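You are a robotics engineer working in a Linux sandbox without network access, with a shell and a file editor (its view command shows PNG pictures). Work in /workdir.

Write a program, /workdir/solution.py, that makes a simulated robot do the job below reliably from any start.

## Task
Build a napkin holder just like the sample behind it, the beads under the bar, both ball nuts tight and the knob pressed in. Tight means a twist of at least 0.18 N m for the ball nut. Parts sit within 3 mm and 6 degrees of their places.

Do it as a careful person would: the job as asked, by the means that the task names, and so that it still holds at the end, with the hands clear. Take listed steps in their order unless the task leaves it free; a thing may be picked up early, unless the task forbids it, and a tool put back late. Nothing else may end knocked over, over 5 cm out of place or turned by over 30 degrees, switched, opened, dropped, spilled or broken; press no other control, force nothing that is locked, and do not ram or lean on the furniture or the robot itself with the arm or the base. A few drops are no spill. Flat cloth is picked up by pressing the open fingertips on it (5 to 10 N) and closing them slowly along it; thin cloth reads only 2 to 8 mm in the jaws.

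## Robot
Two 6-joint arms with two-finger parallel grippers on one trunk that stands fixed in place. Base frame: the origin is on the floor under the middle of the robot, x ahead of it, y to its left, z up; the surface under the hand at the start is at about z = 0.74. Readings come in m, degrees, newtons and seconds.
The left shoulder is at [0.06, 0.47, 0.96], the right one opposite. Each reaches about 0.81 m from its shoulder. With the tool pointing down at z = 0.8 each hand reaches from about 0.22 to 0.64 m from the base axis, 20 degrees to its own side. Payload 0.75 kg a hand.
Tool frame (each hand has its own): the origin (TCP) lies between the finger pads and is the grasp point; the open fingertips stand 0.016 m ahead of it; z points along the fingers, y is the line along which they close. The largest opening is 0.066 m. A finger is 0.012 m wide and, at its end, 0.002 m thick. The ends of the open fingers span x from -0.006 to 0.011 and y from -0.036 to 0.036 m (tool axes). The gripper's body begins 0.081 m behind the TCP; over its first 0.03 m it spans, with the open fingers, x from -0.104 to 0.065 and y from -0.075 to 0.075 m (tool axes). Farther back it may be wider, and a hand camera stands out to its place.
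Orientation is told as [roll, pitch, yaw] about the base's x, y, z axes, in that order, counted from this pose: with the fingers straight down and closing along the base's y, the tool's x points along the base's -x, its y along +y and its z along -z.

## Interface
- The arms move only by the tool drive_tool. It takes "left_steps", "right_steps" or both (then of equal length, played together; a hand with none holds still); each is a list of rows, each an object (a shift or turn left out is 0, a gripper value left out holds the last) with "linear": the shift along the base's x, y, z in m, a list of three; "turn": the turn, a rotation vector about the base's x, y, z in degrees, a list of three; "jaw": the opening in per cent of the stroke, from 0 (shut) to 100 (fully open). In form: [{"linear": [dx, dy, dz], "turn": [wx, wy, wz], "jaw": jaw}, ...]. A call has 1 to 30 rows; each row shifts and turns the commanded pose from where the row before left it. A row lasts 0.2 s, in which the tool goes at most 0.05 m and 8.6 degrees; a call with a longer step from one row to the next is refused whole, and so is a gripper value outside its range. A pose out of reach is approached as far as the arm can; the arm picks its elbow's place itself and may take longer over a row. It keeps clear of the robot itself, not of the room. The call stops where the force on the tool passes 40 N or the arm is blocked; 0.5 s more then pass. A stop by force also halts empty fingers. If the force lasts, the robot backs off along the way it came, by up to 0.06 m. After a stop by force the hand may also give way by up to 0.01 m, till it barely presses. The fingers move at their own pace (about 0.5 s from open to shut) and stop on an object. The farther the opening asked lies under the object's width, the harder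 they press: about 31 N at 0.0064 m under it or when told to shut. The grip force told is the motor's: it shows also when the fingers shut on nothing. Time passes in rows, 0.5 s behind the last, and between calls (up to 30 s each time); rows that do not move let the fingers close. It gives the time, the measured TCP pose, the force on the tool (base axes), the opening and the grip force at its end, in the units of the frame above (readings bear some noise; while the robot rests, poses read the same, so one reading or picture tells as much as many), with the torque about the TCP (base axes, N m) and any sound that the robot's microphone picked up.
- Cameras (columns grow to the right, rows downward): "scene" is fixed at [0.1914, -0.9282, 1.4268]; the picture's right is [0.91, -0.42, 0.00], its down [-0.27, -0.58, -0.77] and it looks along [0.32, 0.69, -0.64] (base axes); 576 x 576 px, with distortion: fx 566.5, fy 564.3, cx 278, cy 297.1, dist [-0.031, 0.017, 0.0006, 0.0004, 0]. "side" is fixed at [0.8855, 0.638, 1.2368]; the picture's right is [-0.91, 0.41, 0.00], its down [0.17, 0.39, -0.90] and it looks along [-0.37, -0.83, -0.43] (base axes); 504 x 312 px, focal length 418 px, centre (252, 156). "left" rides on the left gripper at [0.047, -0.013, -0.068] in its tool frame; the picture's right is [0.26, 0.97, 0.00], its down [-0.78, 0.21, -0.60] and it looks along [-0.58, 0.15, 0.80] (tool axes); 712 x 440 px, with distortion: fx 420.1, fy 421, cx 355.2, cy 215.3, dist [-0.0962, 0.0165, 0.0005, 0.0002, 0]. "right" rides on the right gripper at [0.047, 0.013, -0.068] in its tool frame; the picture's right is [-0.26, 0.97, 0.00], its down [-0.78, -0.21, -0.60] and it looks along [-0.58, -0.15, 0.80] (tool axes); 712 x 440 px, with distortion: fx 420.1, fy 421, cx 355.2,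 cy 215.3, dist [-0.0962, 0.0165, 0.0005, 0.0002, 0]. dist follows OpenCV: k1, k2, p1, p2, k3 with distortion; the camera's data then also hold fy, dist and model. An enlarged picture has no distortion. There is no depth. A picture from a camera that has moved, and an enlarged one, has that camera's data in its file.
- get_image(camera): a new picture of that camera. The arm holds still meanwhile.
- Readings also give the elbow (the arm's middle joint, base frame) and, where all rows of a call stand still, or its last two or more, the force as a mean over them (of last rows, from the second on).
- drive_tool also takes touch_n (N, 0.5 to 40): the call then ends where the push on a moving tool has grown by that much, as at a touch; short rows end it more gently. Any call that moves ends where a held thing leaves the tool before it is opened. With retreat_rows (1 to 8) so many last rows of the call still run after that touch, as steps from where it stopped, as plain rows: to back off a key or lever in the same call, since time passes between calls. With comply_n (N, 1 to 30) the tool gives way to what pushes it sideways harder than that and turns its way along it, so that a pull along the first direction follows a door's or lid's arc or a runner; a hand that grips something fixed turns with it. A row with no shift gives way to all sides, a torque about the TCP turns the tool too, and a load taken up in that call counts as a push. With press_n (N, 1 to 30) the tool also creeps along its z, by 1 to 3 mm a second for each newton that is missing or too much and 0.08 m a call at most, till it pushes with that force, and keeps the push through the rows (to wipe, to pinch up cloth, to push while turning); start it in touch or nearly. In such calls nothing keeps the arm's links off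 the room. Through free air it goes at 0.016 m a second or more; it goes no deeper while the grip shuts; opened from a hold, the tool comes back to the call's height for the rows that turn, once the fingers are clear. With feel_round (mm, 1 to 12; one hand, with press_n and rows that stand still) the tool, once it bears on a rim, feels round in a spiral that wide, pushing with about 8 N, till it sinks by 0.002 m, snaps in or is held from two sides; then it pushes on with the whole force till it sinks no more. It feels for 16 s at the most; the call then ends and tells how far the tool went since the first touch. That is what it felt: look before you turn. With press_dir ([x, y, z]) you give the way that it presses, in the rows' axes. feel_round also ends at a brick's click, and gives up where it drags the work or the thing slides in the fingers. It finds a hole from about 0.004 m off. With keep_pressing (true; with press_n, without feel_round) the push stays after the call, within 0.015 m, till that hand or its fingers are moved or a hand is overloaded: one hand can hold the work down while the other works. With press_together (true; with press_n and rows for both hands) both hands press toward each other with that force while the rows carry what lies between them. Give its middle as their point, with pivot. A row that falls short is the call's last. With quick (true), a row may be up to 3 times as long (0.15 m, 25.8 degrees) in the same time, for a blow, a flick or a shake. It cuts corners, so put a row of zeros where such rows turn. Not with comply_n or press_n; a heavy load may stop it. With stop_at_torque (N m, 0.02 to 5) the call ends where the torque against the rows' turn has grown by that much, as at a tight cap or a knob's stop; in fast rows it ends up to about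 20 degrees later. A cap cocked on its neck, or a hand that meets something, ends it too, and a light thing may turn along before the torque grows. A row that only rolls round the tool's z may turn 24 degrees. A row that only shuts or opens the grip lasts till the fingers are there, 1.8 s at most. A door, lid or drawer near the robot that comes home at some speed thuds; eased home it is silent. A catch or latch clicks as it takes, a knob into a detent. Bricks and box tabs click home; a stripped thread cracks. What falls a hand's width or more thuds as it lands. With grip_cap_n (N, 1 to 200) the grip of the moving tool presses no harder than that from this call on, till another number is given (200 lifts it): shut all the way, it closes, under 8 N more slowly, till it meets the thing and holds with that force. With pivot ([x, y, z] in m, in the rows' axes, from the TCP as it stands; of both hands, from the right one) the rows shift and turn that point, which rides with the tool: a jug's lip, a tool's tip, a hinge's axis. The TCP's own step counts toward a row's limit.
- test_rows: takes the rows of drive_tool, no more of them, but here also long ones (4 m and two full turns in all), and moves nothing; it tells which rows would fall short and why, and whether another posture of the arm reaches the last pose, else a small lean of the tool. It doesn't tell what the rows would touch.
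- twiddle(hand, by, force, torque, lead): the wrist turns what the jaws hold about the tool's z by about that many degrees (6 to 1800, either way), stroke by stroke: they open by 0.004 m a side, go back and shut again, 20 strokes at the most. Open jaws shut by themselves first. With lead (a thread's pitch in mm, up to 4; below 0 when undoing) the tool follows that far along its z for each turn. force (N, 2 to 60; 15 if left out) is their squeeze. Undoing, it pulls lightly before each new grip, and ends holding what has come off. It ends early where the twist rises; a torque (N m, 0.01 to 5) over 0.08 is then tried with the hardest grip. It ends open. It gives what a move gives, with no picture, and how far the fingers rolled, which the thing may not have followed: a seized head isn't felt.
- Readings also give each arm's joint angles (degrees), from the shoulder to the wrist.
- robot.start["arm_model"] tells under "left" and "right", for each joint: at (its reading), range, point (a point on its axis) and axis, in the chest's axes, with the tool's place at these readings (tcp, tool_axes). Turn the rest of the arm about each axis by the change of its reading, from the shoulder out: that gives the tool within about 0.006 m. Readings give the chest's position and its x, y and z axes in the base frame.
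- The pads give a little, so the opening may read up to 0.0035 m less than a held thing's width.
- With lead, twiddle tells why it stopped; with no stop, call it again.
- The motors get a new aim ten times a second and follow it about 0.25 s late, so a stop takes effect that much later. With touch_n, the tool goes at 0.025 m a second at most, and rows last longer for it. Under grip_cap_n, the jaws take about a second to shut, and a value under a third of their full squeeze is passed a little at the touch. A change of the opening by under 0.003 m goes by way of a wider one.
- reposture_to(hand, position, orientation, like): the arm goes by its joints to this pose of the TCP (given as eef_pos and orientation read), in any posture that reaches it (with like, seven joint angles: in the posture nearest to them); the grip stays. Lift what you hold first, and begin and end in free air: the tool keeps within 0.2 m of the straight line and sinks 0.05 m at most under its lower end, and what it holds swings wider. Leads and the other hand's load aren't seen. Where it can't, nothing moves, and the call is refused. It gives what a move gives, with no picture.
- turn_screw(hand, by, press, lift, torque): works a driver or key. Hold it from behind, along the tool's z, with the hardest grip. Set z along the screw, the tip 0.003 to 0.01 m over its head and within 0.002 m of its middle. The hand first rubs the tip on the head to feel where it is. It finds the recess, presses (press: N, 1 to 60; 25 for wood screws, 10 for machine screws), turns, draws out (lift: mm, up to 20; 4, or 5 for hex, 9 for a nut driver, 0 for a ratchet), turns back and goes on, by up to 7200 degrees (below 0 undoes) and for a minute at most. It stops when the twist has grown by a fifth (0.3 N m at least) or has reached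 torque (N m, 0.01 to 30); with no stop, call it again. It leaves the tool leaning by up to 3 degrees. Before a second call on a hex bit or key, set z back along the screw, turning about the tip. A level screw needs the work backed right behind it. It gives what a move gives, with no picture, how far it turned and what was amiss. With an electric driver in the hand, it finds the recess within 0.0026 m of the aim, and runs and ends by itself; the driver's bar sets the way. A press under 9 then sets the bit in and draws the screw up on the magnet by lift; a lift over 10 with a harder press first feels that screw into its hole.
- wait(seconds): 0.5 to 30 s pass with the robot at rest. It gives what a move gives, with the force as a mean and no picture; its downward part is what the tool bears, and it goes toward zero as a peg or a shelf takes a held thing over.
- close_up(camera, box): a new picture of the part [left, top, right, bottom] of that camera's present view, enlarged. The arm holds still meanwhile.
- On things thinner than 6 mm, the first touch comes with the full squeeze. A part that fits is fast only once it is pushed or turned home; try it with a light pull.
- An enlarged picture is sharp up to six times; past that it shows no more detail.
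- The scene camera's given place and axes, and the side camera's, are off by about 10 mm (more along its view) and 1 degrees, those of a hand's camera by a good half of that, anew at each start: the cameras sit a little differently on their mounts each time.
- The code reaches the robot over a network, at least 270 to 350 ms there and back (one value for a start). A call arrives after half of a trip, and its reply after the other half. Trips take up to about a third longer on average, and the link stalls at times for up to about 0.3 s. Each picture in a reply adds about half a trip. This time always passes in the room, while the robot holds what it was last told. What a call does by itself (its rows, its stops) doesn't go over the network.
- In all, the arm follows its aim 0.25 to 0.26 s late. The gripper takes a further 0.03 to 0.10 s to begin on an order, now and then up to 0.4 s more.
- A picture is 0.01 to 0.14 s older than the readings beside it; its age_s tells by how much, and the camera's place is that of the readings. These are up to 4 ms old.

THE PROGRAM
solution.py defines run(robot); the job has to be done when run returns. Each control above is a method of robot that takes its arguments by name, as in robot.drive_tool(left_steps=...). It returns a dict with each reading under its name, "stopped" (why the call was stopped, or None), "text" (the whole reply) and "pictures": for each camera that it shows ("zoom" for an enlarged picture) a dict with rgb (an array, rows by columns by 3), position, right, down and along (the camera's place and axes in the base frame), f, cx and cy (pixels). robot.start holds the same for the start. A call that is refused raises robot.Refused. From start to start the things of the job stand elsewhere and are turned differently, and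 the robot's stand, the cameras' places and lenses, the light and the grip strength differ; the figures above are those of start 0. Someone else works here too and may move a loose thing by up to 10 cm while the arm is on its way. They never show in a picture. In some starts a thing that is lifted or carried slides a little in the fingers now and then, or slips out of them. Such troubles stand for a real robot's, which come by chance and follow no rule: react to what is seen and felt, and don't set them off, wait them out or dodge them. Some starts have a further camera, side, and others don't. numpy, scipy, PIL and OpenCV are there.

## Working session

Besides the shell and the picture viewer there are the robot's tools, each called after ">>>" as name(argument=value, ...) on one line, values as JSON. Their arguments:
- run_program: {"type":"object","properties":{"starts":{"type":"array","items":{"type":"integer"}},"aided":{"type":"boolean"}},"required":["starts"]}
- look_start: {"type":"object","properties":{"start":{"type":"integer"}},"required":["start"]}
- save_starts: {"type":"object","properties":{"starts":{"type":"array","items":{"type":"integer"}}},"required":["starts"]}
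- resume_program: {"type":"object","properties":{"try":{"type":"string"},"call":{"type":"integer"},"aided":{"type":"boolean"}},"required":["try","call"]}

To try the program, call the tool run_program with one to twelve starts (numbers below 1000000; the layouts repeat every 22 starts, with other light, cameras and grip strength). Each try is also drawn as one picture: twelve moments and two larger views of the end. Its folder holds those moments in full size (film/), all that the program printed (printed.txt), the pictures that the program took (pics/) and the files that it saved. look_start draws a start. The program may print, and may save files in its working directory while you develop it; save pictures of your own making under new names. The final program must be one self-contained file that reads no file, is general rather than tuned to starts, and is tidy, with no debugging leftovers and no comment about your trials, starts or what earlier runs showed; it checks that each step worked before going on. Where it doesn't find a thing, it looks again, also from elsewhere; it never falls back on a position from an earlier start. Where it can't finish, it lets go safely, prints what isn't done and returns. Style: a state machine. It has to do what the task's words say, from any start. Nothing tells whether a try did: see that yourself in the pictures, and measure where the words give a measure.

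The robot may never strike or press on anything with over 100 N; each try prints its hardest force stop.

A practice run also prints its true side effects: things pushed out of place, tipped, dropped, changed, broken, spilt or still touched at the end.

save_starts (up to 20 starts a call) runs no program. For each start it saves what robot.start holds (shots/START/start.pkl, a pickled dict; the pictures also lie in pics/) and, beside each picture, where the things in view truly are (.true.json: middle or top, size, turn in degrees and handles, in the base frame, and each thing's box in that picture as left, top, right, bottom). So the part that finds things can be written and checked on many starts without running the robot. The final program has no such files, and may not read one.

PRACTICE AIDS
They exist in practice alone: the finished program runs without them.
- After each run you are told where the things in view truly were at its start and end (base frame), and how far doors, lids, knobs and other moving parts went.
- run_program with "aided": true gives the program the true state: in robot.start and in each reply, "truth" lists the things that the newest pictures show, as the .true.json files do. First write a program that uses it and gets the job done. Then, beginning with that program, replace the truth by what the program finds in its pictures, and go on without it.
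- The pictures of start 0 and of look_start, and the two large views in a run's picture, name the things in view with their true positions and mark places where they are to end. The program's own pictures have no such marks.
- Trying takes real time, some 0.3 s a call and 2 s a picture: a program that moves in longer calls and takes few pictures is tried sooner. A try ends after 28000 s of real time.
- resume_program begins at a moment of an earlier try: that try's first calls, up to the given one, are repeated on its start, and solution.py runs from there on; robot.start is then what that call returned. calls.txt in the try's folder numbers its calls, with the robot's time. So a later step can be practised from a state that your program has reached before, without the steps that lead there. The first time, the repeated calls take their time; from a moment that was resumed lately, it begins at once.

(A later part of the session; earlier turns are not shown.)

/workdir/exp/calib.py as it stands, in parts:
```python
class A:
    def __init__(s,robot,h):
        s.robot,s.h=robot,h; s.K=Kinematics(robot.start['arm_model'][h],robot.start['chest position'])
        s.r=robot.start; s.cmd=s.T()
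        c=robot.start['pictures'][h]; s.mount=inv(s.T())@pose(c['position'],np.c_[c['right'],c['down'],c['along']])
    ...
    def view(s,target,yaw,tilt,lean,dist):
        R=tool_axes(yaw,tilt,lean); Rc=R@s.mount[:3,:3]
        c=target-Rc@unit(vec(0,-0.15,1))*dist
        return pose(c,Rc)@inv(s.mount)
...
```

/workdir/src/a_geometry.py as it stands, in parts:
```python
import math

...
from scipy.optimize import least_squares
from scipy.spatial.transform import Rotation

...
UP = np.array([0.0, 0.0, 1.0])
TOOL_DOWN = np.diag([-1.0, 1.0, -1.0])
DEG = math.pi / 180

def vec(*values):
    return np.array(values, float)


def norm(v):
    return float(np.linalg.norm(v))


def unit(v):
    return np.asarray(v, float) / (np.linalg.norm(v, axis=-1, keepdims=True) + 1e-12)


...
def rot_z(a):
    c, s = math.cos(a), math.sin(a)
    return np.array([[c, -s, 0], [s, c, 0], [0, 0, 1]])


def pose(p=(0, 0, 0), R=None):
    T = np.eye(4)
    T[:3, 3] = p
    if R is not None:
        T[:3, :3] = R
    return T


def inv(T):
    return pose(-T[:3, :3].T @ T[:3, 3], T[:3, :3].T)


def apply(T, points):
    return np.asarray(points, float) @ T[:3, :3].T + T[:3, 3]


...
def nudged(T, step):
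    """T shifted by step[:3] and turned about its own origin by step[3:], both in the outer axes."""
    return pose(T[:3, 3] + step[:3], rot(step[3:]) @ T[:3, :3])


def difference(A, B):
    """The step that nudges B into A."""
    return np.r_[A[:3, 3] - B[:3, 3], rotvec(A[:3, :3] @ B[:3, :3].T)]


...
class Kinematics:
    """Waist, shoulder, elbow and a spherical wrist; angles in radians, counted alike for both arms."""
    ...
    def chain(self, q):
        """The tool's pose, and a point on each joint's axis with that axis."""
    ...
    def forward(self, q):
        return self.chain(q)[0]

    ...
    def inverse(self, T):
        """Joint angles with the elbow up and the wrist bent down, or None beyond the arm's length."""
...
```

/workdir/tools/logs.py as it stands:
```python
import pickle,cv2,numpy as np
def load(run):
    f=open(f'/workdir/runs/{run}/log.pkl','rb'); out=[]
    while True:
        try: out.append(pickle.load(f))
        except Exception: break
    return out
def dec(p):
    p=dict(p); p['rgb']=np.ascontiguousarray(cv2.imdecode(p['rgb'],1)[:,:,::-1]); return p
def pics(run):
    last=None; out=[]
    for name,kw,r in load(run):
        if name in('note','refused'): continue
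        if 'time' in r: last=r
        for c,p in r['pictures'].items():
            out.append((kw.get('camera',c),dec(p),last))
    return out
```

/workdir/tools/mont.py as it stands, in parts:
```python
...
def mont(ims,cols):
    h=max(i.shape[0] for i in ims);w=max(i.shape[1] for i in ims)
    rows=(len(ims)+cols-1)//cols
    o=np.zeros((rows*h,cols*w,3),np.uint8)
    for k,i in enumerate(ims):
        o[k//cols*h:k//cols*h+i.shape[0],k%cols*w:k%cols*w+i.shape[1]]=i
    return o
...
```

```bash
cd /workdir; cat > src/b_vision.py <<'E'


# ---------------------------------------------------------------- shapes


def box_corners(low, high):
    return np.array([[x, y, z] for x in (low[0], high[0]) for y in (low[1], high[1]) for z in (low[2], high[2])], float)


class Shape:
    """What a camera can see of a rigid thing: sharp edges, round surfaces, and convex solids that hide what lies behind."""

    def __init__(self):
        self.edges = np.zeros((0, 4, 3))      # point, tangent, and the normals of the two faces that meet there
        self.darker = np.zeros((0, 3))        # the side on which an edge is known to be the darker
        self.rounds = []                      # (axis position, rows of radius, height, radial and axial normal)
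        self.balls = []                       # (centre, radius, lowest z, highest z)
        self.solids = []                      # corner points of convex pieces
        self._planes = None

    def _add(self, points, tangents, first, second, darker=0.0):
        rows = np.stack([np.broadcast_to(a, points.shape) for a in (points, tangents, first, second)], 1)
        self.edges = np.concatenate([self.edges, rows])
        self.darker = np.concatenate([self.darker, np.broadcast_to(darker, points.shape)])
        return self

    def line(self, a, b, first, second, step=0.002, darker=0.0):
        a, b = np.asarray(a, float), np.asarray(b, float)
        n = max(2, int(norm(b - a) / step))
        return self._add(a + np.outer((np.arange(n) + 0.5) / n, b - a), unit(b - a), first, second, darker)

    def circle(self, centre, radius, facing=1, hole=False, dark=True, n=20):
        a = np.arange(n) * 2 * math.pi / n
        out = np.c_[np.cos(a), np.sin(a), np.zeros(n)]
        return self._add(centre + out * radius, np.cross(UP, out), UP * facing, UP * facing if hole else out,
                         -out if hole and dark else 0.0)

    def box(self, low, high, bottom=True, step=0.002, solid=True):
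        ends = np.array([low, high], float)
        axes = np.eye(3)
        for k in range(3):
            i, j = (k + 1) % 3, (k + 2) % 3
            for si in (0, 1):
                for sj in (0, 1):
                    a, b = ends.copy()
                    a[i] = b[i] = ends[si, i]
                    a[j] = b[j] = ends[sj, j]
                    if bottom or k == 2 or a[2] > ends[0, 2]:
                        self.line(a, b, axes[i] * (2 * si - 1), axes[j] * (2 * sj - 1), step)
        if solid:
            self.solids.append(box_corners(low, high))
        return self

    def round(self, profile, at=(0, 0, 0), step=0.001):
        """A surface turned about z through the profile's (radius, height) points, from the bottom up."""
        profile = np.array(profile, float)
        for a, b in zip(profile, profile[1:]):
            n = max(1, int(norm(b - a) / step))
            outward = unit(vec(b[1] - a[1], a[0] - b[0]))
            rows = np.c_[a + np.outer((np.arange(n) + 0.5) / n, b - a), np.tile(outward, (n, 1))]
            if self.rounds and np.array_equal(self.rounds[-1][0], at):
                rows = np.vstack([self.rounds.pop()[1], rows])
            self.rounds.append((np.array(at, float), rows))
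        return self

    def ball(self, centre, radius, low=-1.0, high=1.0):
        self.balls.append((np.array(centre, float), radius, low, high))
        return self

    def post(self, radius, low, high, at=(0, 0, 0), top_radius=None):
        """A round solid about z."""
        a = np.arange(10) * math.pi / 5
        ring = np.c_[np.cos(a), np.sin(a), np.zeros(10)]
        self.solids.append(np.vstack([ring * radius + UP * low, ring * (top_radius or radius) + UP * high]) + at)
        return self

    def planes(self):
        if self._planes is None:
            self._planes = [np.unique(np.round(ConvexHull(s).equations, 6), axis=0) for s in self.solids]
        return self._planes

    def outline(self, eye):
        """Points on the contours seen from eye, the normals across them, and whether the darker side is known."""
        P, tangent, first, second = self.edges.transpose(1, 0, 2)
        look = unit(eye - P)
        front = np.maximum((first * look).sum(1), (second * look).sum(1)) > 0.08
        across = unit(np.cross(tangent, look))
        points, normals, signs = [P[front]], [across[front]], [-np.sign((across * self.darker).sum(1))[front]]
        for at, rows in self.rounds:
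            e = eye - at
            r, z, nr, nz = rows.T
            c = (nr * r + nz * (z - e[2])) / (nr * norm(e[:2]) + 1e-9)
            seen = np.abs(c) < 1
            for side in (-1, 1):
                a = math.atan2(e[1], e[0]) + side * np.arccos(c[seen])
                out = np.c_[np.cos(a), np.sin(a), np.zeros(len(a))]
                points.append(at + out * r[seen, None] + np.outer(z[seen], UP))
                normals.append(out * nr[seen, None] + np.outer(nz[seen], UP))
        for centre, radius, low, high in self.balls:
            d = eye - centre
            u = unit(np.cross(d, vec(0.31, 0.53, 0.79)))
            a = np.arange(64) * math.pi / 32
            s = radius / norm(d)
            out = (np.outer(np.cos(a), u) + np.outer(np.sin(a), np.cross(unit(d), u))) * math.sqrt(max(0, 1 - s * s)) + unit(d) * s
            on = centre + out * radius
            keep = (on[:, 2] > low) & (on[:, 2] < high)
            points.append(on[keep])
            normals.append(out[keep])
        points, normals = np.vstack(points), np.vstack(normals)
        return points, normals, np.r_[signs[0], np.zeros(len(points) - len(signs[0]))]

    def hides(self, eye, points, margin, clear=0.0015):
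        """Which points are out of eye's sight behind the solids, these grown by margin."""
        hidden = np.zeros(len(points), bool)
        rays = points - eye
        length = np.linalg.norm(rays, axis=1)
        for corners, planes in zip(self.solids, self.planes()):
            centre = corners.mean(0) - eye
            near = np.flatnonzero(centre @ centre - (rays @ centre / length) ** 2
                                  < (np.linalg.norm(corners - eye - centre, axis=1).max() + abs(margin)) ** 2)
            if not len(near):
                continue
            rate = rays[near] @ planes[:, :3].T
            rate[np.abs(rate) < 1e-12] = 1e-12
            t = (margin - planes[:, 3] - planes[:, :3] @ eye) / rate
            enter = np.where(rate < 0, t, -np.inf).max(1)
            leave = np.where(rate > 0, t, np.inf).min(1)
            hidden[near] |= (enter < leave) & (leave > 0) & (enter < 1 - (clear + 2 * max(margin, 0)) / length[near])
        return hidden


# ---------------------------------------------------------------- pictures


class View:
    """A picture and the pose of the camera that took it."""

    def __init__(self, picture):
        self.rgb = np.ascontiguousarray(picture["rgb"])
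        self.height, self.width = self.rgb.shape[:2]
        self.f = vec(picture["f"], picture.get("fy") or picture["f"])
        self.centre = vec(picture["cx"], picture["cy"]) - PIXEL_ORIGIN
        self.dist = np.array(picture["dist"] if picture.get("dist") is not None else np.zeros(5), float)
        u, _, vt = np.linalg.svd(np.c_[picture["right"], picture["down"], picture["along"]])
        self.T = pose(picture["position"], u @ vt)
        self.smooth = cv2.GaussianBlur(self.rgb.astype(np.float32), (0, 0), 0.7)
        self.blind = np.zeros((self.height, self.width), bool)
        self._maps = {}

    def pixels(self, local):
        """Where points given in the camera's axes fall in the picture."""
        xy = local[:, :2] / np.maximum(local[:, 2:], 1e-3)
        if self.dist.any():
            k1, k2, p1, p2, k3 = self.dist
            x, y = xy.T
            r2 = np.minimum(x * x + y * y, 2.0)
            xy = xy * (1 + r2 * (k1 + r2 * (k2 + r2 * k3)))[:, None] + np.c_[
                2 * p1 * x * y + p2 * (r2 + 2 * x * x), p1 * (r2 + 2 * y * y) + 2 * p2 * x * y]
        return xy * self.f + self.centre

    def project(self, points):
        return self.pixels(apply(inv(self.T), np.atleast_2d(points)))

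    def rays(self, pixels):
        K = np.array([[self.f[0], 0, self.centre[0]], [0, self.f[1], self.centre[1]], [0, 0, 1]])
        xy = cv2.undistortPoints(np.asarray(pixels, float).reshape(-1, 1, 2), K, self.dist)[:, 0]
        return unit(np.c_[xy, np.ones(len(xy))]) @ self.T[:3, :3].T

    def on_level(self, pixels, z):
        rays = self.rays(pixels)
        return self.T[:3, 3] + rays * ((z - self.T[2, 3]) / rays[:, 2])[:, None]

    def shows(self, pixels, border=3):
        inside = ((pixels >= border) & (pixels < (self.width - border - 1, self.height - border - 1))).all(1)
        u, v = np.round(pixels[inside]).astype(int).T
        inside[inside] = ~self.blind[v, u]
        return inside

    def sample(self, pixels):
        grid = np.asarray(pixels, np.float32)
        flat = grid.ndim == 2
        grid = grid[:, None] if flat else grid
        values = cv2.remap(self.smooth, grid[..., 0], grid[..., 1], cv2.INTER_LINEAR, borderMode=cv2.BORDER_REPLICATE)
        return values[:, 0] if flat else values

    def edge_maps(self, step):
        """How surely an edge of each of eight directions lies near each place, on a grid of step pixels."""
        if step not in self._maps:
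            self._maps[step] = edge_maps(self.smooth, step)
        return self._maps[step]


def contrast(change, level):
    """The strength of a colour change relative to the brightness around it; a change of hue counts the more."""
    relative = change / (level + 14)
    grey = relative.mean(-1)
    return np.sqrt(grey ** 2 + 2.0 * ((relative - grey[..., None]) ** 2).sum(-1)), grey


def edge_maps(image, step):
    level = cv2.blur(image, (7, 7))
    gx, gy = (cv2.Sobel(image, cv2.CV_32F, i, 1 - i, scale=1 / 8) / (level + 14) for i in (1, 0))
    gx, gy = (np.dstack([g.mean(2), 1.4 * (g - g.mean(2, keepdims=True))]) for g in (gx, gy))
    xx, yy, xy = (gx * gx).sum(2), (gy * gy).sum(2), (gx * gy).sum(2)
    strength = np.sqrt(xx + yy)
    strength = np.maximum(strength - cv2.blur(strength, (9, 9)), 0)
    strength = strength ** 2 / (strength ** 2 + 0.02 ** 2)
    direction = np.arctan2(2 * xy, xx - yy)
    maps = []
    for k in range(8):
        layer = strength * np.maximum(np.cos(direction - k * math.pi / 4), 0) ** 2
        layer = cv2.dilate(layer.astype(np.float32), np.ones((step | 1, step | 1), np.uint8))
        maps.append(cv2.GaussianBlur(layer, (0, 0), 0.5 * step)[::step, ::step])
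    return np.array(maps)


class Fit:
    """The result of matching shapes to a picture."""

    def __init__(self, T, information, support, count, cost):
        self.T, self.information, self.support, self.count, self.cost = T, information, support, count, cost

    @property
    def merit(self):
        return (self.support - 0.35) * self.count - self.cost


def contour(view, members, T, others=(), spacing=4.0):
    """The visible contour of members (shape, pose within T): points in T's axes, pixel normals, darker sides, owners."""
    to_camera = inv(view.T) @ T
    eye = inv(to_camera)[:3, 3]
    rows = []
    for owner, (shape, M) in enumerate(members):
        P, N, sign = shape.outline(apply(inv(M), eye))
        rows.append(np.c_[apply(M, P), N @ M[:3, :3].T, sign, np.full(len(P), owner)])
    rows = np.vstack(rows)
    local = apply(to_camera, rows[:, :3])
    pixels = view.pixels(local)
    keep = (local[:, 2] > 0.02) & view.shows(pixels)
    rows, local, pixels = rows[keep], local[keep], pixels[keep]
    normals = unit((rows[:, 3:6] @ to_camera[:3, :3].T)[:, :2])
    cell = np.c_[pixels // spacing, np.arctan2(normals[:, 1], normals[:, 0]) // 0.8] @ vec(1e6, 1e2, 1)
    keep = np.sort(np.unique(cell, return_index=True)[1])
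    rows, normals = rows[keep], normals[keep]
    hidden = np.zeros(len(rows), bool)
    for shape, M in members:
        hidden |= shape.hides(apply(inv(M), eye), apply(inv(M), rows[:, :3]), -0.0003)
    for shape, M, margin in others:
        back = inv(M) @ T
        hidden |= shape.hides(apply(back, eye), apply(back, rows[:, :3]), margin)
    return rows[~hidden, :3], normals[~hidden], rows[~hidden, 6], rows[~hidden, 7].astype(int)


def edge_candidates(view, pixels, normals, signs, reach):
    """Offsets along each normal at which the picture has an edge, and how much each is to be believed."""
    offsets = np.arange(-reach - 4, reach + 5, dtype=np.float32)
    line = pixels[:, None] + normals[:, None] * offsets[None, :, None]
    along = np.c_[-normals[:, 1], normals[:, 0]][:, None] * 0.9
    ahead, behind = view.sample(line + along), view.sample(line - along)
    colours = (view.sample(line) + ahead + behind) / 3
    level = cv2.blur(colours, (7, 1))[:, 1:-1]
    strength, grey = contrast((colours[:, 2:] - colours[:, :-2]) / 2, level)
    sideways = contrast((ahead - behind)[:, 1:-1] / 1.8, level)[0]
    left, mid, right = strength[:, 2:-4], strength[:, 3:-3], strength[:, 4:-2]
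    sharp = np.maximum(mid - np.minimum(strength[:, :-6], strength[:, 6:]), 0)
    belief = sharp ** 2 / (sharp ** 2 + 0.018 ** 2) * (0.6 + 0.4 * np.tanh(sharp / 0.1))
    belief *= (mid >= left) & (mid > right) & (grey[:, 3:-3] * signs[:, None] >= 0) & (sideways[:, 3:-3] < 0.8 * mid)
    belief *= view.shows(line[:, 4:-4].reshape(-1, 2), 1).reshape(belief.shape)
    return offsets[4:-4] + 0.5 * (left - right) / np.minimum(left - 2 * mid + right, -1e-9) * (belief > 0), belief


def pixel_rates(view, T, points, normals):
    """How far each point moves along its pixel normal as T is nudged."""
    world = apply(T, points)
    local = apply(inv(view.T), world)
    pixels = view.pixels(local)
    rate = np.stack([((view.pixels(local + axis * 1e-5) - pixels) * normals).sum(1) / 1e-5 for axis in np.eye(3)], 1)
    rate = rate @ view.T[:3, :3].T
    return pixels, np.c_[rate, np.cross(world - T[:3, 3], rate)]


def refine(view, members, T, prior, covariance, others=(), reaches=(9, 5, 3), spacing=4.0):
    """Slide the members' pose from T onto the picture's edges, held by a prior pose with that covariance."""
    precision = np.linalg.inv(covariance)
    result = Fit(T, np.zeros((6, 6)), 0.0, 0, 0.0)
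    for reach in reaches:
        points, normals, signs, _ = contour(view, members, T, others, spacing)
        if len(points) < 6:
            return result
        pixels, J = pixel_rates(view, T, points, normals)
        offsets, belief = edge_candidates(view, pixels, normals, signs, reach)
        away, step = difference(T, prior), np.zeros(6)
        for width in np.geomspace(reach * 0.6, max(0.8, reach * 0.22), 6):
            miss = offsets - (J @ step)[:, None]
            like = belief * np.exp(-0.5 * (miss / width) ** 2)
            total = like.sum(1)
            weight = total / (total + 0.15) / (width ** 2 + 0.5)
            information = (J * weight[:, None]).T @ J
            pull = J.T @ (weight * (like * miss).sum(1) / (total + 1e-9))
            step += np.linalg.solve(information + precision, pull - precision @ (away + step))
        T = nudged(T, step)
        close = (belief * np.exp(-0.5 * ((offsets - (J @ step)[:, None]) / 1.2) ** 2)).max(1)
        away = difference(T, prior)
        result = Fit(T, information, float(np.minimum(close / 0.6, 1).mean()), len(points), 0.5 * away @ precision @ away)
    return result


def search(view, members, T, covariance, others=(), most=3, step=3):
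    """Poses near T at which the members' contour, shifted, turned and scaled as a whole, lies on the picture's edges."""
    points, normals, _, _ = contour(view, members, T, others, 7.0)
    if len(points) < 6:
        return []
    pick = np.linspace(0, len(points) - 1, min(len(points), 160)).astype(int)
    points, normals = points[pick], normals[pick]
    pixels, Ju = pixel_rates(view, T, points, vec(1, 0))
    Jv = pixel_rates(view, T, points, vec(0, 1))[1]
    J = np.stack([Ju, Jv], 1)
    mean = J.mean(0)
    root = np.linalg.cholesky(covariance)
    _, spread, modes = np.linalg.svd((J - mean).reshape(-1, 6) @ root / math.sqrt(len(points)), full_matrices=False)
    shift_covariance = mean @ covariance @ mean.T + np.eye(2)
    span = np.minimum(np.ceil(3 * np.sqrt(np.diag(shift_covariance)) / step).astype(int), 40)
    maps = np.pad(view.edge_maps(step), ((0, 0), (90, 90), (90, 90)))
    layer = np.round(np.arctan2(normals[:, 1], normals[:, 0]) / (math.pi / 8)).astype(int) % 8
    windows = np.lib.stride_tricks.sliding_window_view(maps, (2 * span[1] + 1, 2 * span[0] + 1), (1, 2))
    shifts = np.stack(np.meshgrid(np.arange(-span[0], span[0] + 1), np.arange(-span[1], span[1] + 1)), -1) * step
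    penalty = 0.004 * np.einsum("...i,ij,...j", shifts, np.linalg.inv(shift_covariance), shifts)
    counts = [min(int(2.2 * s / (1.1 * step) + 0.5), limit) for s, limit in zip(spread, (4, 3, 1))]
    found = []
    for amounts in itertools.product(*(np.linspace(-2.2, 2.2, 2 * n + 1) if n else [0.0] for n in counts)):
        bend = root @ (modes[:3].T @ amounts)
        moved = pixels + (J - mean) @ bend
        u, v = np.clip(np.round(moved / step).astype(int) + 90 - span, 0, np.array(windows.shape[2:0:-1]) - 1).T
        score = windows[layer, v, u].mean(0) - penalty - 0.004 * np.dot(amounts, amounts)
        best = np.unravel_index(score.argmax(), score.shape)
        found.append((score[best], moved + shifts[best]))
    poses, taken = [], []
    for _, moved in sorted(found, key=lambda item: -item[0]):
        if all(np.abs(moved - other).mean() > 1.5 * step for other in taken):
            taken.append(moved)
            guess = T
            for _ in range(2):
                now = view.project(apply(guess, points))
                A = J.reshape(-1, 6) / 4
                guess = nudged(guess, np.linalg.solve(A.T @ A + np.linalg.inv(covariance), A.T @ (moved - now).ravel() / 4
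                                                      - np.linalg.solve(covariance, difference(guess, T))))
            poses.append(guess)
            if len(poses) == most:
                break
    return poses


def locate(view, members, T, covariance, others=(), wide=True):
    """The pose near T that best explains the picture."""
    guesses = [T] + (search(view, members, T, covariance, others) if wide else [])
    fits = [refine(view, members, guess, T, covariance, others, (7, 4), 6.0) for guess in guesses]
    return refine(view, members, max(fits, key=lambda fit: fit.merit).T, T, covariance, others, (3, 3), 3.0)


def spread(shift, turn, about=None, T=None):
    """A covariance of nudges from their sizes in m and degrees; with about, T turns about that point instead."""
    C = np.diag(np.r_[np.broadcast_to(shift, 3), np.broadcast_to(turn, 3) * DEG] ** 2)
    return C if about is None else carried(C, about, T[:3, 3])


def lever(start, end):
    """Maps a nudge about the point start to the same motion as a nudge about the point end."""
    A = np.eye(6)
    A[:3, 3:] = np.cross(np.eye(3), end - start).T
    return A


def carried(covariance, start, end):
    return lever(start, end) @ covariance @ lever(start, end).T
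E
sed -i 's/^import math$/import itertools\nimport math/; s/^from scipy.spatial.transform import Rotation$/from scipy.spatial import ConvexHull\nfrom scipy.spatial.transform import Rotation/; s/^DEG = math.pi \/ 180$/DEG = math.pi \/ 180\nMM = 0.001\nPIXEL_ORIGIN = 0.0/' src/a_geometry.py
cat > tools/lib.py <<'E'
import sys,time,os
sys.path.insert(0,'/workdir/tools')
from logs import *; from mont import mont
for _f in sorted(os.listdir('/workdir/src')):
    if _f[1]=='_' and _f.endswith('.py'): exec(compile(open('/workdir/src/'+_f).read(),_f,'exec'))
np.set_printoptions(linewidth=170,suppress=True,precision=3)
U6=np.array([1e3,1e3,1e3,1/DEG,1/DEG,1/DEG])
def draw(view,members,T,others=(),im=None,col=(0,255,0),sc=2,gamma=0.6):
    if im is None:
        im=cv2.resize(view.rgb[:,:,::-1],None,fx=sc,fy=sc,interpolation=cv2.INTER_CUBIC); im=np.ascontiguousarray((255*(im/255.)**gamma).astype(np.uint8))
    P,N,s,o=contour(view,members,T,others,3.0)
    if len(P):
        for p in view.project(apply(T,P)): cv2.circle(im,tuple(np.round(((p+.5)*sc-.5)*16).astype(int).tolist()),int(10*max(1,sc/2)),col,-1,cv2.LINE_AA,4)
    return im
def reading(r,h): return pose(r[h+'_eef_pos'],Rotation.from_euler('xyz',r[h+'_orientation'],degrees=True).as_matrix()@TOOL_DOWN)
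E
cat > tools/t_pnp.py <<'E'
from lib import *
def base_shape(g):
    s=Shape().box((-.098,-.078,-g['t']),(.098,.078,0),bottom=False,step=0.004)
    for x in (-1,1):
        for y in (-g['y2'],-g['y1'],g['y1'],g['y2']): s.circle((x*g['x'],y,0),g['r'],hole=True)
        at=(x*g['x'],0,0)
        s.round([(g['rr'],0.002),(g['rr'],g['h']-0.001),(g['rr']-0.001,g['h'])],at,0.002).post(g['rr'],0,g['h'],at).circle((x*g['x'],0,g['h']),g['rr']-.001,n=10)
    s.box((-g['sx'],g['sy']-g['sw'],0),(g['sx'],g['sy']+g['sw'],g['sh']),bottom=False)
    for k in (-1,1):
        s.line((-g['ix'],g['sy']+k*g['iw'],g['sh']),(g['ix'],g['sy']+k*g['iw'],g['sh']),UP,UP,darker=vec(0,-k,0))
        s.line((k*g['ix'],g['sy']-g['iw'],g['sh']),(k*g['ix'],g['sy']+g['iw'],g['sh']),UP,UP,darker=vec(-k,0,0))
    return s
G=dict(t=.018,x=.080,y1=.031,y2=.0605,r=.0042,rr=.003,h=.093,sx=.040,sy=-.070,sw=.007,sh=.011,ix=.036,iw=.0034)
if __name__=='__main__':
  for run in ['005_start0','005_start1','005_start6','005_start8']:
    L=load(run); tr=[t for t in L[0][2]['truth'] if t['name']=='holder base'][0]
    B=pose((tr['centre'][0],tr['centre'][1],0.758),rot_z(tr['yaw']*DEG)); sh=base_shape(G)
    out=[];ims=[]
    for c,p,r in pics(run)[4:26]:
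        v=View(p); t0=time.time()
        v.blind=cv2.dilate((cv2.morphologyEx(((v.smooth.max(2)<45)&(np.ptp(v.smooth,axis=2)<9)).astype(np.uint8),cv2.MORPH_OPEN,np.ones((15,15)))),np.ones((7,7)))>0
        f=locate(v,[(sh,np.eye(4))],B,spread(0.008,2.5,v.T[:3,3],B))
        cam=B@inv(f.T)@v.T
        print(run,round(f.support,2),f.count,round(time.time()-t0,2),(difference(cam,v.T)*U6).round(1))
        out.append((reading(r,'right'),v.T,cam,f.support,f.information,p,r))
        ims.append(draw(v,[(sh,np.eye(4))],f.T,sc=1))
    pickle.dump((out,B,L[0][2]),open(f'/tmp/pnp_{run}.pkl','wb'))
    cv2.imwrite(f'/workdir/view/{run}.png',mont(ims[:8],2))
E
cd tools; python3 t_pnp.py | head -48
```

```text
005_start0 0.94 525 0.15 [-2.6 -4.6 -1.2  4.  -0.8 -1.3]
005_start0 0.96 542 0.14 [-1.1 -3.  -3.6  4.2  0.1 -0.9]
005_start0 0.94 544 0.14 [ 0.6  2.9 -3.3  3.7 -0.3 -2.1]
005_start0 0.96 558 0.14 [-1.5  5.3 -5.1  3.5 -0.3 -2. ]
005_start0 0.94 504 0.14 [-4.1  1.2 -7.6  3.3 -1.2 -2. ]
005_start0 0.91 532 0.13 [-3.2  3.7 -8.7  3.5 -0.3 -1.2]
005_start0 0.92 569 0.14 [-3.5  4.7 -7.2  3.2 -0.7 -1.8]
005_start0 0.92 582 0.13 [-5.1  3.5 -6.3  3.  -1.4 -2. ]
005_start0 0.92 582 0.13 [-5.1  4.  -6.9  3.1 -0.8 -1.4]
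005_start0 0.92 561 0.13 [-6.1  3.4 -8.5  3.2 -0.3 -1. ]
005_start0 0.93 542 0.13 [ -5.3   1.4 -10.1   3.2  -0.3  -0.8]
005_start0 0.92 604 0.13 [-6.1 -0.4 -7.5  3.1 -1.7 -1.5]
005_start0 0.94 592 0.14 [-5.7  2.  -6.3  3.  -1.2 -1.7]
005_start0 0.94 588 0.13 [-6.   2.4 -7.7  3.2 -1.1 -1.5]
005_start0 0.95 567 0.12 [-5.6  2.4 -8.8  3.2 -1.1 -1. ]
005_start0 0.94 575 0.13 [-5.   2.  -7.9  3.2 -1.6 -1.9]
005_start0 0.92 602 0.13 [-2.3  1.9 -6.1  2.4 -2.1 -3.2]
005_start0 0.92 515 0.13 [-2.8  4.1 -5.6  3.1 -1.2 -2.2]
005_start0 0.96 505 0.12 [-2.6  4.3 -7.7  3.6 -0.1 -1.3]
005_start0 0.93 505 0.13 [-2.  -0.4 -7.6  3.8 -0.5 -1.3]
005_start0 0.93 536 0.14 [ 1.5  1.8 -2.   3.6 -0.5 -2.3]
005_start0 0.94 485 0.13 [-1.4 -2.  -3.3  3.8 -0.9 -1.8]
005_start1 0.89 493 0.14 [10.5  0.2  9.8 -0.5  1.4  1.8]
005_start1 0.94 497 0.14 [10.1  0.7  8.8 -0.7  1.4  1.8]
005_start1 0.82 484 0.13 [ 5.9  0.3 13.3 -0.1  1.6  1.6]
005_start1 0.75 580 0.14 [-1.   0.2  9.9 -1.4  1.4  0.9]
005_start1 0.81 529 0.14 [ 3.3  2.7 12.8 -0.7  2.1  1.1]
005_start1 0.82 510 0.14 [ 3.1 -4.7 14.9  0.4  2.1  1.2]
005_start1 0.88 535 0.13 [-0.7 -6.  14.   0.   2.1  1.2]
005_start1 0.93 508 0.13 [ 1.8 -8.5 12.5  0.5  2.3  1.3]
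005_start1 0.9 498 0.12 [ 0.8 -9.  10.8 -0.6  2.6  0.9]
005_start1 0.96 534 0.13 [  0.2 -10.3   9.6  -1.9   2.2   0.2]
005_start1 0.91 519 0.13 [  4.  -11.2   9.6   0.    2.3   1.3]
005_start1 0.92 548 0.13 [  7.5 -10.8  11.2   0.2   2.3   1.4]
005_start1 0.93 534 0.13 [  1.6 -11.2   8.2  -0.9   2.3   0.9]
005_start1 0.92 549 0.13 [ -1.3 -10.4   8.4  -1.4   2.3   0.6]
005_start1 0.89 552 0.13 [ -2.  -10.5   8.4  -0.5   2.3   1.1]
005_start1 0.9 582 0.14 [-2.3 -7.9 11.5 -1.   2.3  0.9]
005_start1 0.87 476 0.13 [ 3.4 -2.4 15.2 -0.2  2.4  1. ]
005_start1 0.9 555 0.12 [-1.7 -2.9 12.5 -1.2  2.1  0.9]
005_start1 0.8 618 0.14 [-2.1 -0.  10.6 -1.4  1.4  0.9]
005_start1 0.82 549 0.14 [ 3.5  3.  10.1 -1.2  1.8  1.1]
005_start1 0.93 513 0.13 [ 6.5  3.7  8.9 -1.3  1.7  1.3]
005_start1 0.94 464 0.14 [ 8.9  0.2  8.6 -1.5  1.4  1.1]
005_start6 0.93 496 0.14 [-2.9  4.2 -4.3  0.3 -1.2  0.8]
005_start6 0.94 527 0.14 [-3.5  0.6 -4.8  0.4 -0.4  0.6]
005_start6 0.95 529 0.14 [-2.7 -1.6 -6.3  0.1 -0.5  1.3]
005_start6 0.95 556 0.14 [ 0.4 -1.7 -4.7 -0.3 -0.2  1.4]
```

View /workdir/view/005_start0.png

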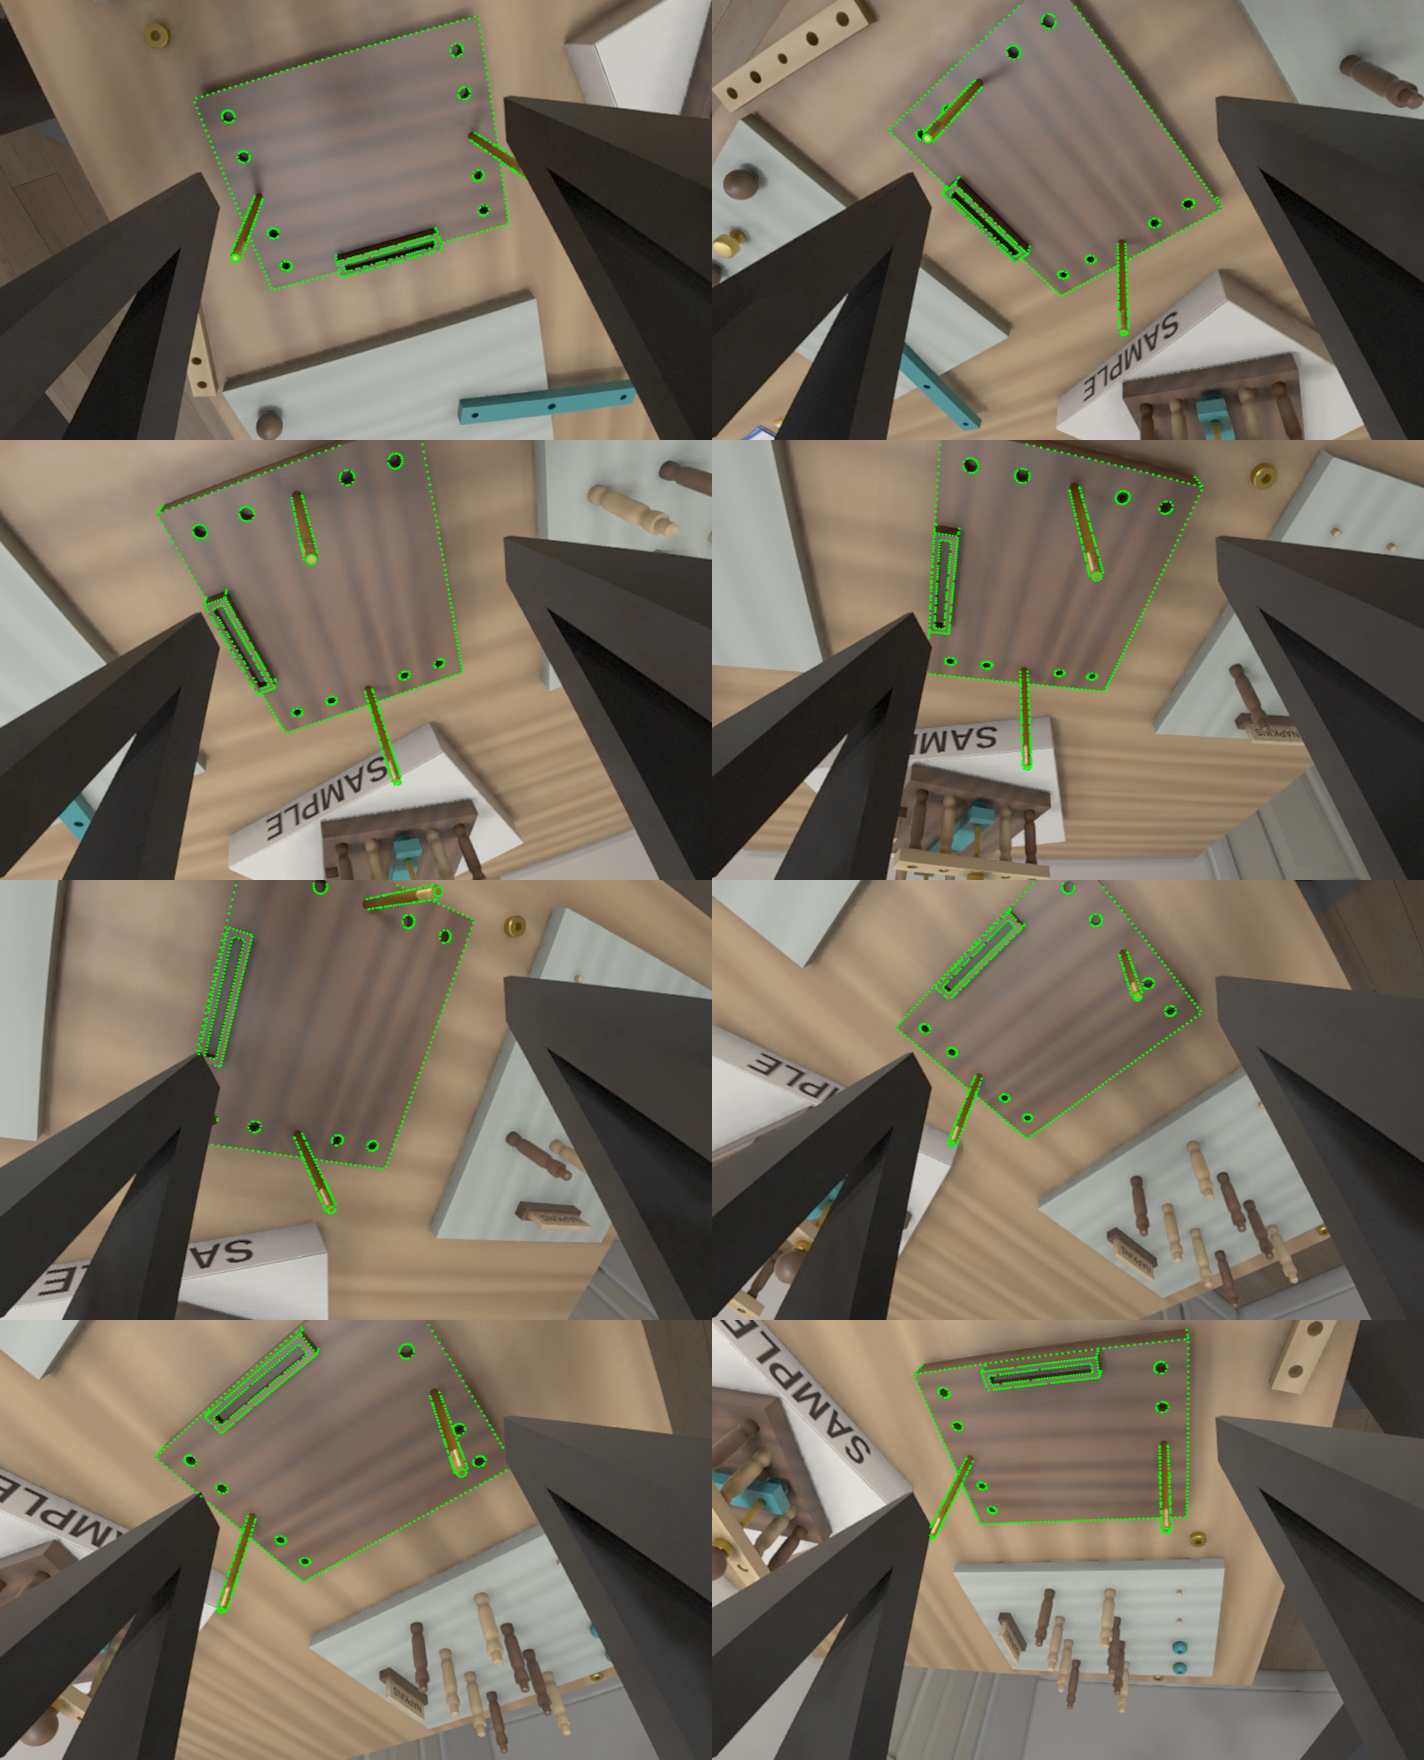

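```bash
cd /workdir/tools; cat >> lib.py <<'E'
from scipy.spatial import cKDTree
def dense(view,members,T):
    eye=apply(inv(T),view.T[:3,3]); Ps=[];Ns=[]
    for sh,M in members:
        P,N,_=sh.outline(apply(inv(M),eye)); Ps.append(apply(M,P)); Ns.append(N@M[:3,:3].T)
    P=np.vstack(Ps); N=unit(((np.vstack(Ns)@T[:3,:3].T)@view.T[:3,:3])[:,:2])
    return view.project(apply(T,P)),N
def fit_params(make,G,keys,data,iters=4,reach=3,eps=5e-5,verbose=True):
    """data: list of [view,T,cov,others,extra]; make(G,extra)->members"""
    G=dict(G)
    for it in range(iters):
        A=np.eye(len(keys))/0.003**2; b=np.zeros(len(keys)); sup=[]
        cache={}
        for d in data:
            view,T,cov,others,ex=d
            key=repr(ex)
            if key not in cache: cache[key]=(make(G,ex),[make({**G,k:G[k]+eps},ex) for k in keys])
            mem,alts=cache[key]
            f=refine(view,mem,T,T,cov,others,(reach,3),3.0); d[1]=T=f.T; sup.append(f.support)
            P,N,S,_=contour(view,mem,T,others,3.0)
            if len(P)<6: continue
            px,J=pixel_rates(view,T,P,N); off,bel=edge_candidates(view,px,N,S,reach)
            like=bel*np.exp(-.5*(off/(reach*.5))**2); tot=like.sum(1); w=tot/(tot+.15); r=(like*off).sum(1)/(tot+1e-9)
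            Jg=[]
            for m in alts:
                q,n=dense(view,m,T)
                i=cKDTree(np.c_[q,n*6]).query(np.c_[px,N*6])[1]
                dd=((q[i]-px)*n[i]).sum(1); dd[np.abs(dd)>1.5]=0
                Jg.append(dd/eps)
            Jg=np.array(Jg).T
            Hpp=(J*w[:,None]).T@J+np.linalg.inv(cov); Hpg=(J*w[:,None]).T@Jg
            A+=(Jg*w[:,None]).T@Jg-Hpg.T@np.linalg.solve(Hpp,Hpg)
            b+=Jg.T@(w*r)-Hpg.T@np.linalg.solve(Hpp,J.T@(w*r))
        x=np.linalg.solve(A,b)
        for k,v in zip(keys,x): G[k]+=v
        if verbose and it in(0,iters-1): print('sup %.3f'%np.mean(sup),' '.join('%s=%.2f'%(k,G[k]*1e3) for k in keys))
    return G
def darkmask(v):
    return cv2.dilate((cv2.morphologyEx(((v.smooth.max(2)<45)&(np.ptp(v.smooth,axis=2)<9)).astype(np.uint8),cv2.MORPH_OPEN,np.ones((15,15)))),np.ones((7,7)))>0
E
cat > t_geo.py <<'E'
from t_pnp import *
for run in ['005_start0','005_start6']:
    out,B,st=pickle.load(open(f'/tmp/pnp_{run}.pkl','rb'))
    data=[]
    for Tt,Tc,cam,s,H,p,r in out:
        v=View(p); v.blind=darkmask(v); v.T=cam
        data.append([v,B,spread(0.01,3),(),None])
    G2=fit_params(lambda g,e:[(base_shape(g),np.eye(4))],G,[k for k in G if k!='t'],data)
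E
python3 t_geo.py
cat > t_cal.py <<'E'
from lib import *
for run in ['005_start0','005_start1','005_start6','005_start8']:
    out,B,st=pickle.load(open(f'/tmp/pnp_{run}.pkl','rb'))
    K=Kinematics(st['arm_model']['right'],st['chest position'])
    mount=inv(out[0][0])@out[0][1]
    qs=[K.inverse(o[0]) for o in out]
    def grav(q):
        T,P,A=K.chain(q)
        ms=[((P[1]+P[2])/2,.8,1),((P[2]+P[3])/2,.9,2),(P[3]+(T[:3,3]-P[3])*.4,.9,5)]
        return np.array([sum(np.cross(c-P[j],-UP*m*9.8)@A[j] for c,m,k in ms if k>=j) for j in range(6)])
    gs=[grav(q) for q in qs]
    for mode in ('off','off+comp','off+comp+base'):
        def res(x,full=False):
            R=[]
            for o,q,g in zip(out,qs,gs):
                dq=x[:6]+(x[12:18]*g if 'comp' in mode else 0)
                T=K.forward(q+dq)@nudged(mount,x[6:12])
                if 'base' in mode: T=nudged(np.eye(4),x[18:24])@T if 0 else pose(K.shoulder)@nudged(np.eye(4),x[18:24])@pose(-K.shoulder)@T
                R.append(difference(o[2],T)*U6)
            R=np.array(R)
            if full: return R
            return np.r_[(R/[1,1,1,.25,.25,.25]).ravel(),x[:6]/(3*DEG),x[6:9]/.006,x[9:12]/(.6*DEG),x[12:18]/.02,x[18:21]/.003,x[21:]/(1*DEG)]
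        s=least_squares(res,np.zeros(24),loss='soft_l1'); x=s.x
        print(run,mode,'rms',res(x,1).std(0).round(2),'off',(x[:6]/DEG).round(1),'he',(x[6:12]*U6).round(1),'c',(x[12:18]/DEG).round(2),(x[18:]*U6).round(1))
E
python3 t_cal.py
```

```text
sup 0.934 x=80.02 y1=31.01 y2=60.03 r=3.91 rr=2.66 h=91.84 sx=39.79 sy=-70.10 sw=7.23 sh=11.58 ix=35.69 iw=3.69
sup 0.941 x=80.03 y1=31.01 y2=60.03 r=3.90 rr=2.66 h=91.55 sx=39.74 sy=-70.10 sw=7.25 sh=11.61 ix=35.69 iw=3.70
sup 0.941 x=80.00 y1=31.00 y2=59.99 r=3.89 rr=2.64 h=91.96 sx=39.85 sy=-70.03 sw=7.39 sh=11.55 ix=35.47 iw=3.50
sup 0.950 x=80.00 y1=31.00 y2=60.00 r=3.90 rr=2.62 h=91.81 sx=39.84 sy=-70.02 sw=7.43 sh=11.64 ix=35.47 iw=3.51
005_start0 off rms [0.93 2.65 2.24 0.2  0.13 0.05] off [-0.6 -2.   2.3  2.6 -2.8  0.5] he [-3.2 -0.8  9.  -0.3  0.1  0. ] c [0. 0. 0. 0. 0. 0.] [0. 0. 0. 0. 0. 0.]
005_start0 off+comp rms [0.93 2.97 0.88 0.27 0.13 0.06] off [-0.6 -3.6  3.   2.6 -2.6  0.4] he [-3.3 -1.3 11.4 -0.4  0.2  0. ] c [ 0.    0.18 -0.2   0.48  1.3   0.  ] [0. 0. 0. 0. 0. 0.]
005_start0 off+comp+base rms [0.37 0.49 0.57 0.12 0.1  0.05] off [-1.2  0.7  0.3  2.6 -2.5 -0.2] he [-3.2 -1.2  4.3 -0.2  0.1 -0. ] c [-0.   -0.02 -0.17 -0.23 -0.01  0.  ] [-12.8   0.7  -0.5   0.3  -0.2  -0.1]
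005_start1 off rms [0.67 1.2  1.56 0.08 0.1  0.08] off [-0.9  1.1 -1.2  0.6  2.3 -1.9] he [  3.9   5.6 -12.2  -0.1  -0.2  -0.1] c [0. 0. 0. 0. 0. 0.] [0. 0. 0. 0. 0. 0.]
005_start1 off+comp rms [0.7  1.35 0.62 0.1  0.07 0.08] off [-0.9  1.9 -1.5  0.6  2.1 -1.9] he [  4.    5.8 -13.5  -0.1  -0.2  -0.1] c [-0.   -0.11  0.13 -0.36 -0.62  0.  ] [0. 0. 0. 0. 0. 0.]
005_start1 off+comp+base rms [0.46 0.39 0.43 0.07 0.08 0.06] off [-0.6  0.3  0.2  0.8  2.2 -1.7] he [  4.2   5.8 -11.1  -0.1  -0.2  -0.1] c [ 0.   -0.02 -0.08 -0.02  0.2   0.  ] [ 5.6  1.3 -0.3 -0.1 -0.1 -0.1]
005_start6 off rms [0.35 0.51 0.58 0.14 0.09 0.07] off [ 0.4  0.1  0.1 -1.  -0.5 -0.5] he [ 2.5 -1.3  3.6 -0.4  0.5 -0. ] c [0. 0. 0. 0. 0. 0.] [0. 0. 0. 0. 0. 0.]
005_start6 off+comp rms [0.36 0.53 0.57 0.12 0.09 0.07] off [ 0.4  0.  -0.  -1.  -0.5 -0.5] he [ 2.5 -1.3  3.8 -0.4  0.6 -0. ] c [0.   0.01 0.03 0.36 0.04 0.  ] [0. 0. 0. 0. 0. 0.]
005_start6 off+comp+base rms [0.35 0.45 0.43 0.09 0.08 0.05] off [ 0.5 -0.5  0.3 -1.3 -0.5 -0.3] he [ 2.4 -1.1  4.1 -0.3  0.5  0. ] c [ 0.    0.01 -0.03  0.21  0.11 -0.  ] [ 0.7 -0.1  0.4 -0.1  0.5  0.1]
005_start8 off rms [0.78 0.41 0.87 0.09 0.1  0.1 ] off [ 0.5 -0.5  1.  -0.9 -1.2 -1.8] he [ 9.8 -0.  -7.2  0.7 -0.4 -0.1] c [0. 0. 0. 0. 0. 0.] [0. 0. 0. 0. 0. 0.]
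005_start8 off+comp rms [0.77 0.4  0.85 0.1  0.09 0.1 ] off [ 0.5 -0.4 -0.1 -0.9 -1.1 -1.8] he [ 9.8  0.  -7.3  0.7 -0.4 -0.1] c [ 0.   -0.01  0.28  0.05 -0.59  0.  ] [0. 0. 0. 0. 0. 0.]
005_start8 off+comp+base rms [0.29 0.26 0.49 0.09 0.09 0.05] off [ 0.6  0.3  0.1 -0.6 -0.9 -1.7] he [ 9.6 -0.3 -8.2  0.6 -0.3 -0. ] c [-0.   -0.01  0.05  0.02 -0.36 -0.  ] [ 0.4 -2.7 -1.8 -0.  -0.6  0.1]
```

```bash
cd /workdir/tools; cat > t_fing0.py <<'E'
from lib import *
P=pics('005_start0')
for k,pts in ((26,{-1:[(201,173),(219,207),(174,439),(181,247),(142,439),(0,435),(0,287),(0,330)],1:[(505,98),(506,140),(660,439),(547,167),(711,196),(711,283),(693,439),(711,119),(512,96)]}),
              (28,{-1:[(285,151),(300,188),(284,360),(274,228),(120,332),(0,337)],1:[(407,121),(412,158),(514,439),(433,192),(520,258),(680,194)]})):
    c,p,r=P[k]; v=View(p); w=r['right_gripper_width']
    v.T=nudged(inv(reading(r,'right'))@v.T,np.array([-3.2,-1.2,4.3,-.2,.1,0])/U6)
    print(w,v.T[:3,3])
    for s,l in pts.items():
        d=v.rays(l); o=v.T[:3,3]
        X=o+d*((s*w/2-o[1])/d[:,1])[:,None]
        print(s,(X*1e3).round(1).tolist())
print([P[k][2]['right_gripper_width'] for k in range(26,31)])
E
python3 t_fing0.py
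```

```text
0.066 [ 0.044  0.012 -0.064]
-1 [[7.7, -33.0, 15.5], [-1.6, -33.0, 15.3], [-12.3, -33.0, -33.4], [3.4, -33.0, -4.5], [-5.3, -33.0, -36.7], [14.5, -33.0, -45.8], [24.1, -33.0, -34.4], [21.1, -33.0, -37.9]]
1 [[7.7, 33.0, 15.8], [-2.5, 33.0, 17.2], [-9.3, 33.0, -43.5], [4.6, 33.0, -6.4], [22.0, 33.0, -39.6], [15.2, 33.0, -42.1], [-2.1, 33.0, -46.8], [27.4, 33.0, -37.8], [10.0, 33.0, 10.9]]
0.0261 [ 0.044  0.011 -0.064]
-1 [[8.2, -13.0, 14.9], [-1.3, -13.0, 14.9], [-6.2, -13.0, -26.0], [5.2, -13.1, -7.5], [23.8, -13.0, -43.6], [31.5, -13.0, -49.9]]
1 [[6.5, 13.0, 18.7], [-29.3, 13.0, 65.8], [29.2, 13.0, -57.2], [22.5, 13.0, -32.1], [38.8, 13.0, -58.2], [42.6, 13.0, -61.8]]
[0.066, 0.0458, 0.0261, 0.0097, 0.0662]
```

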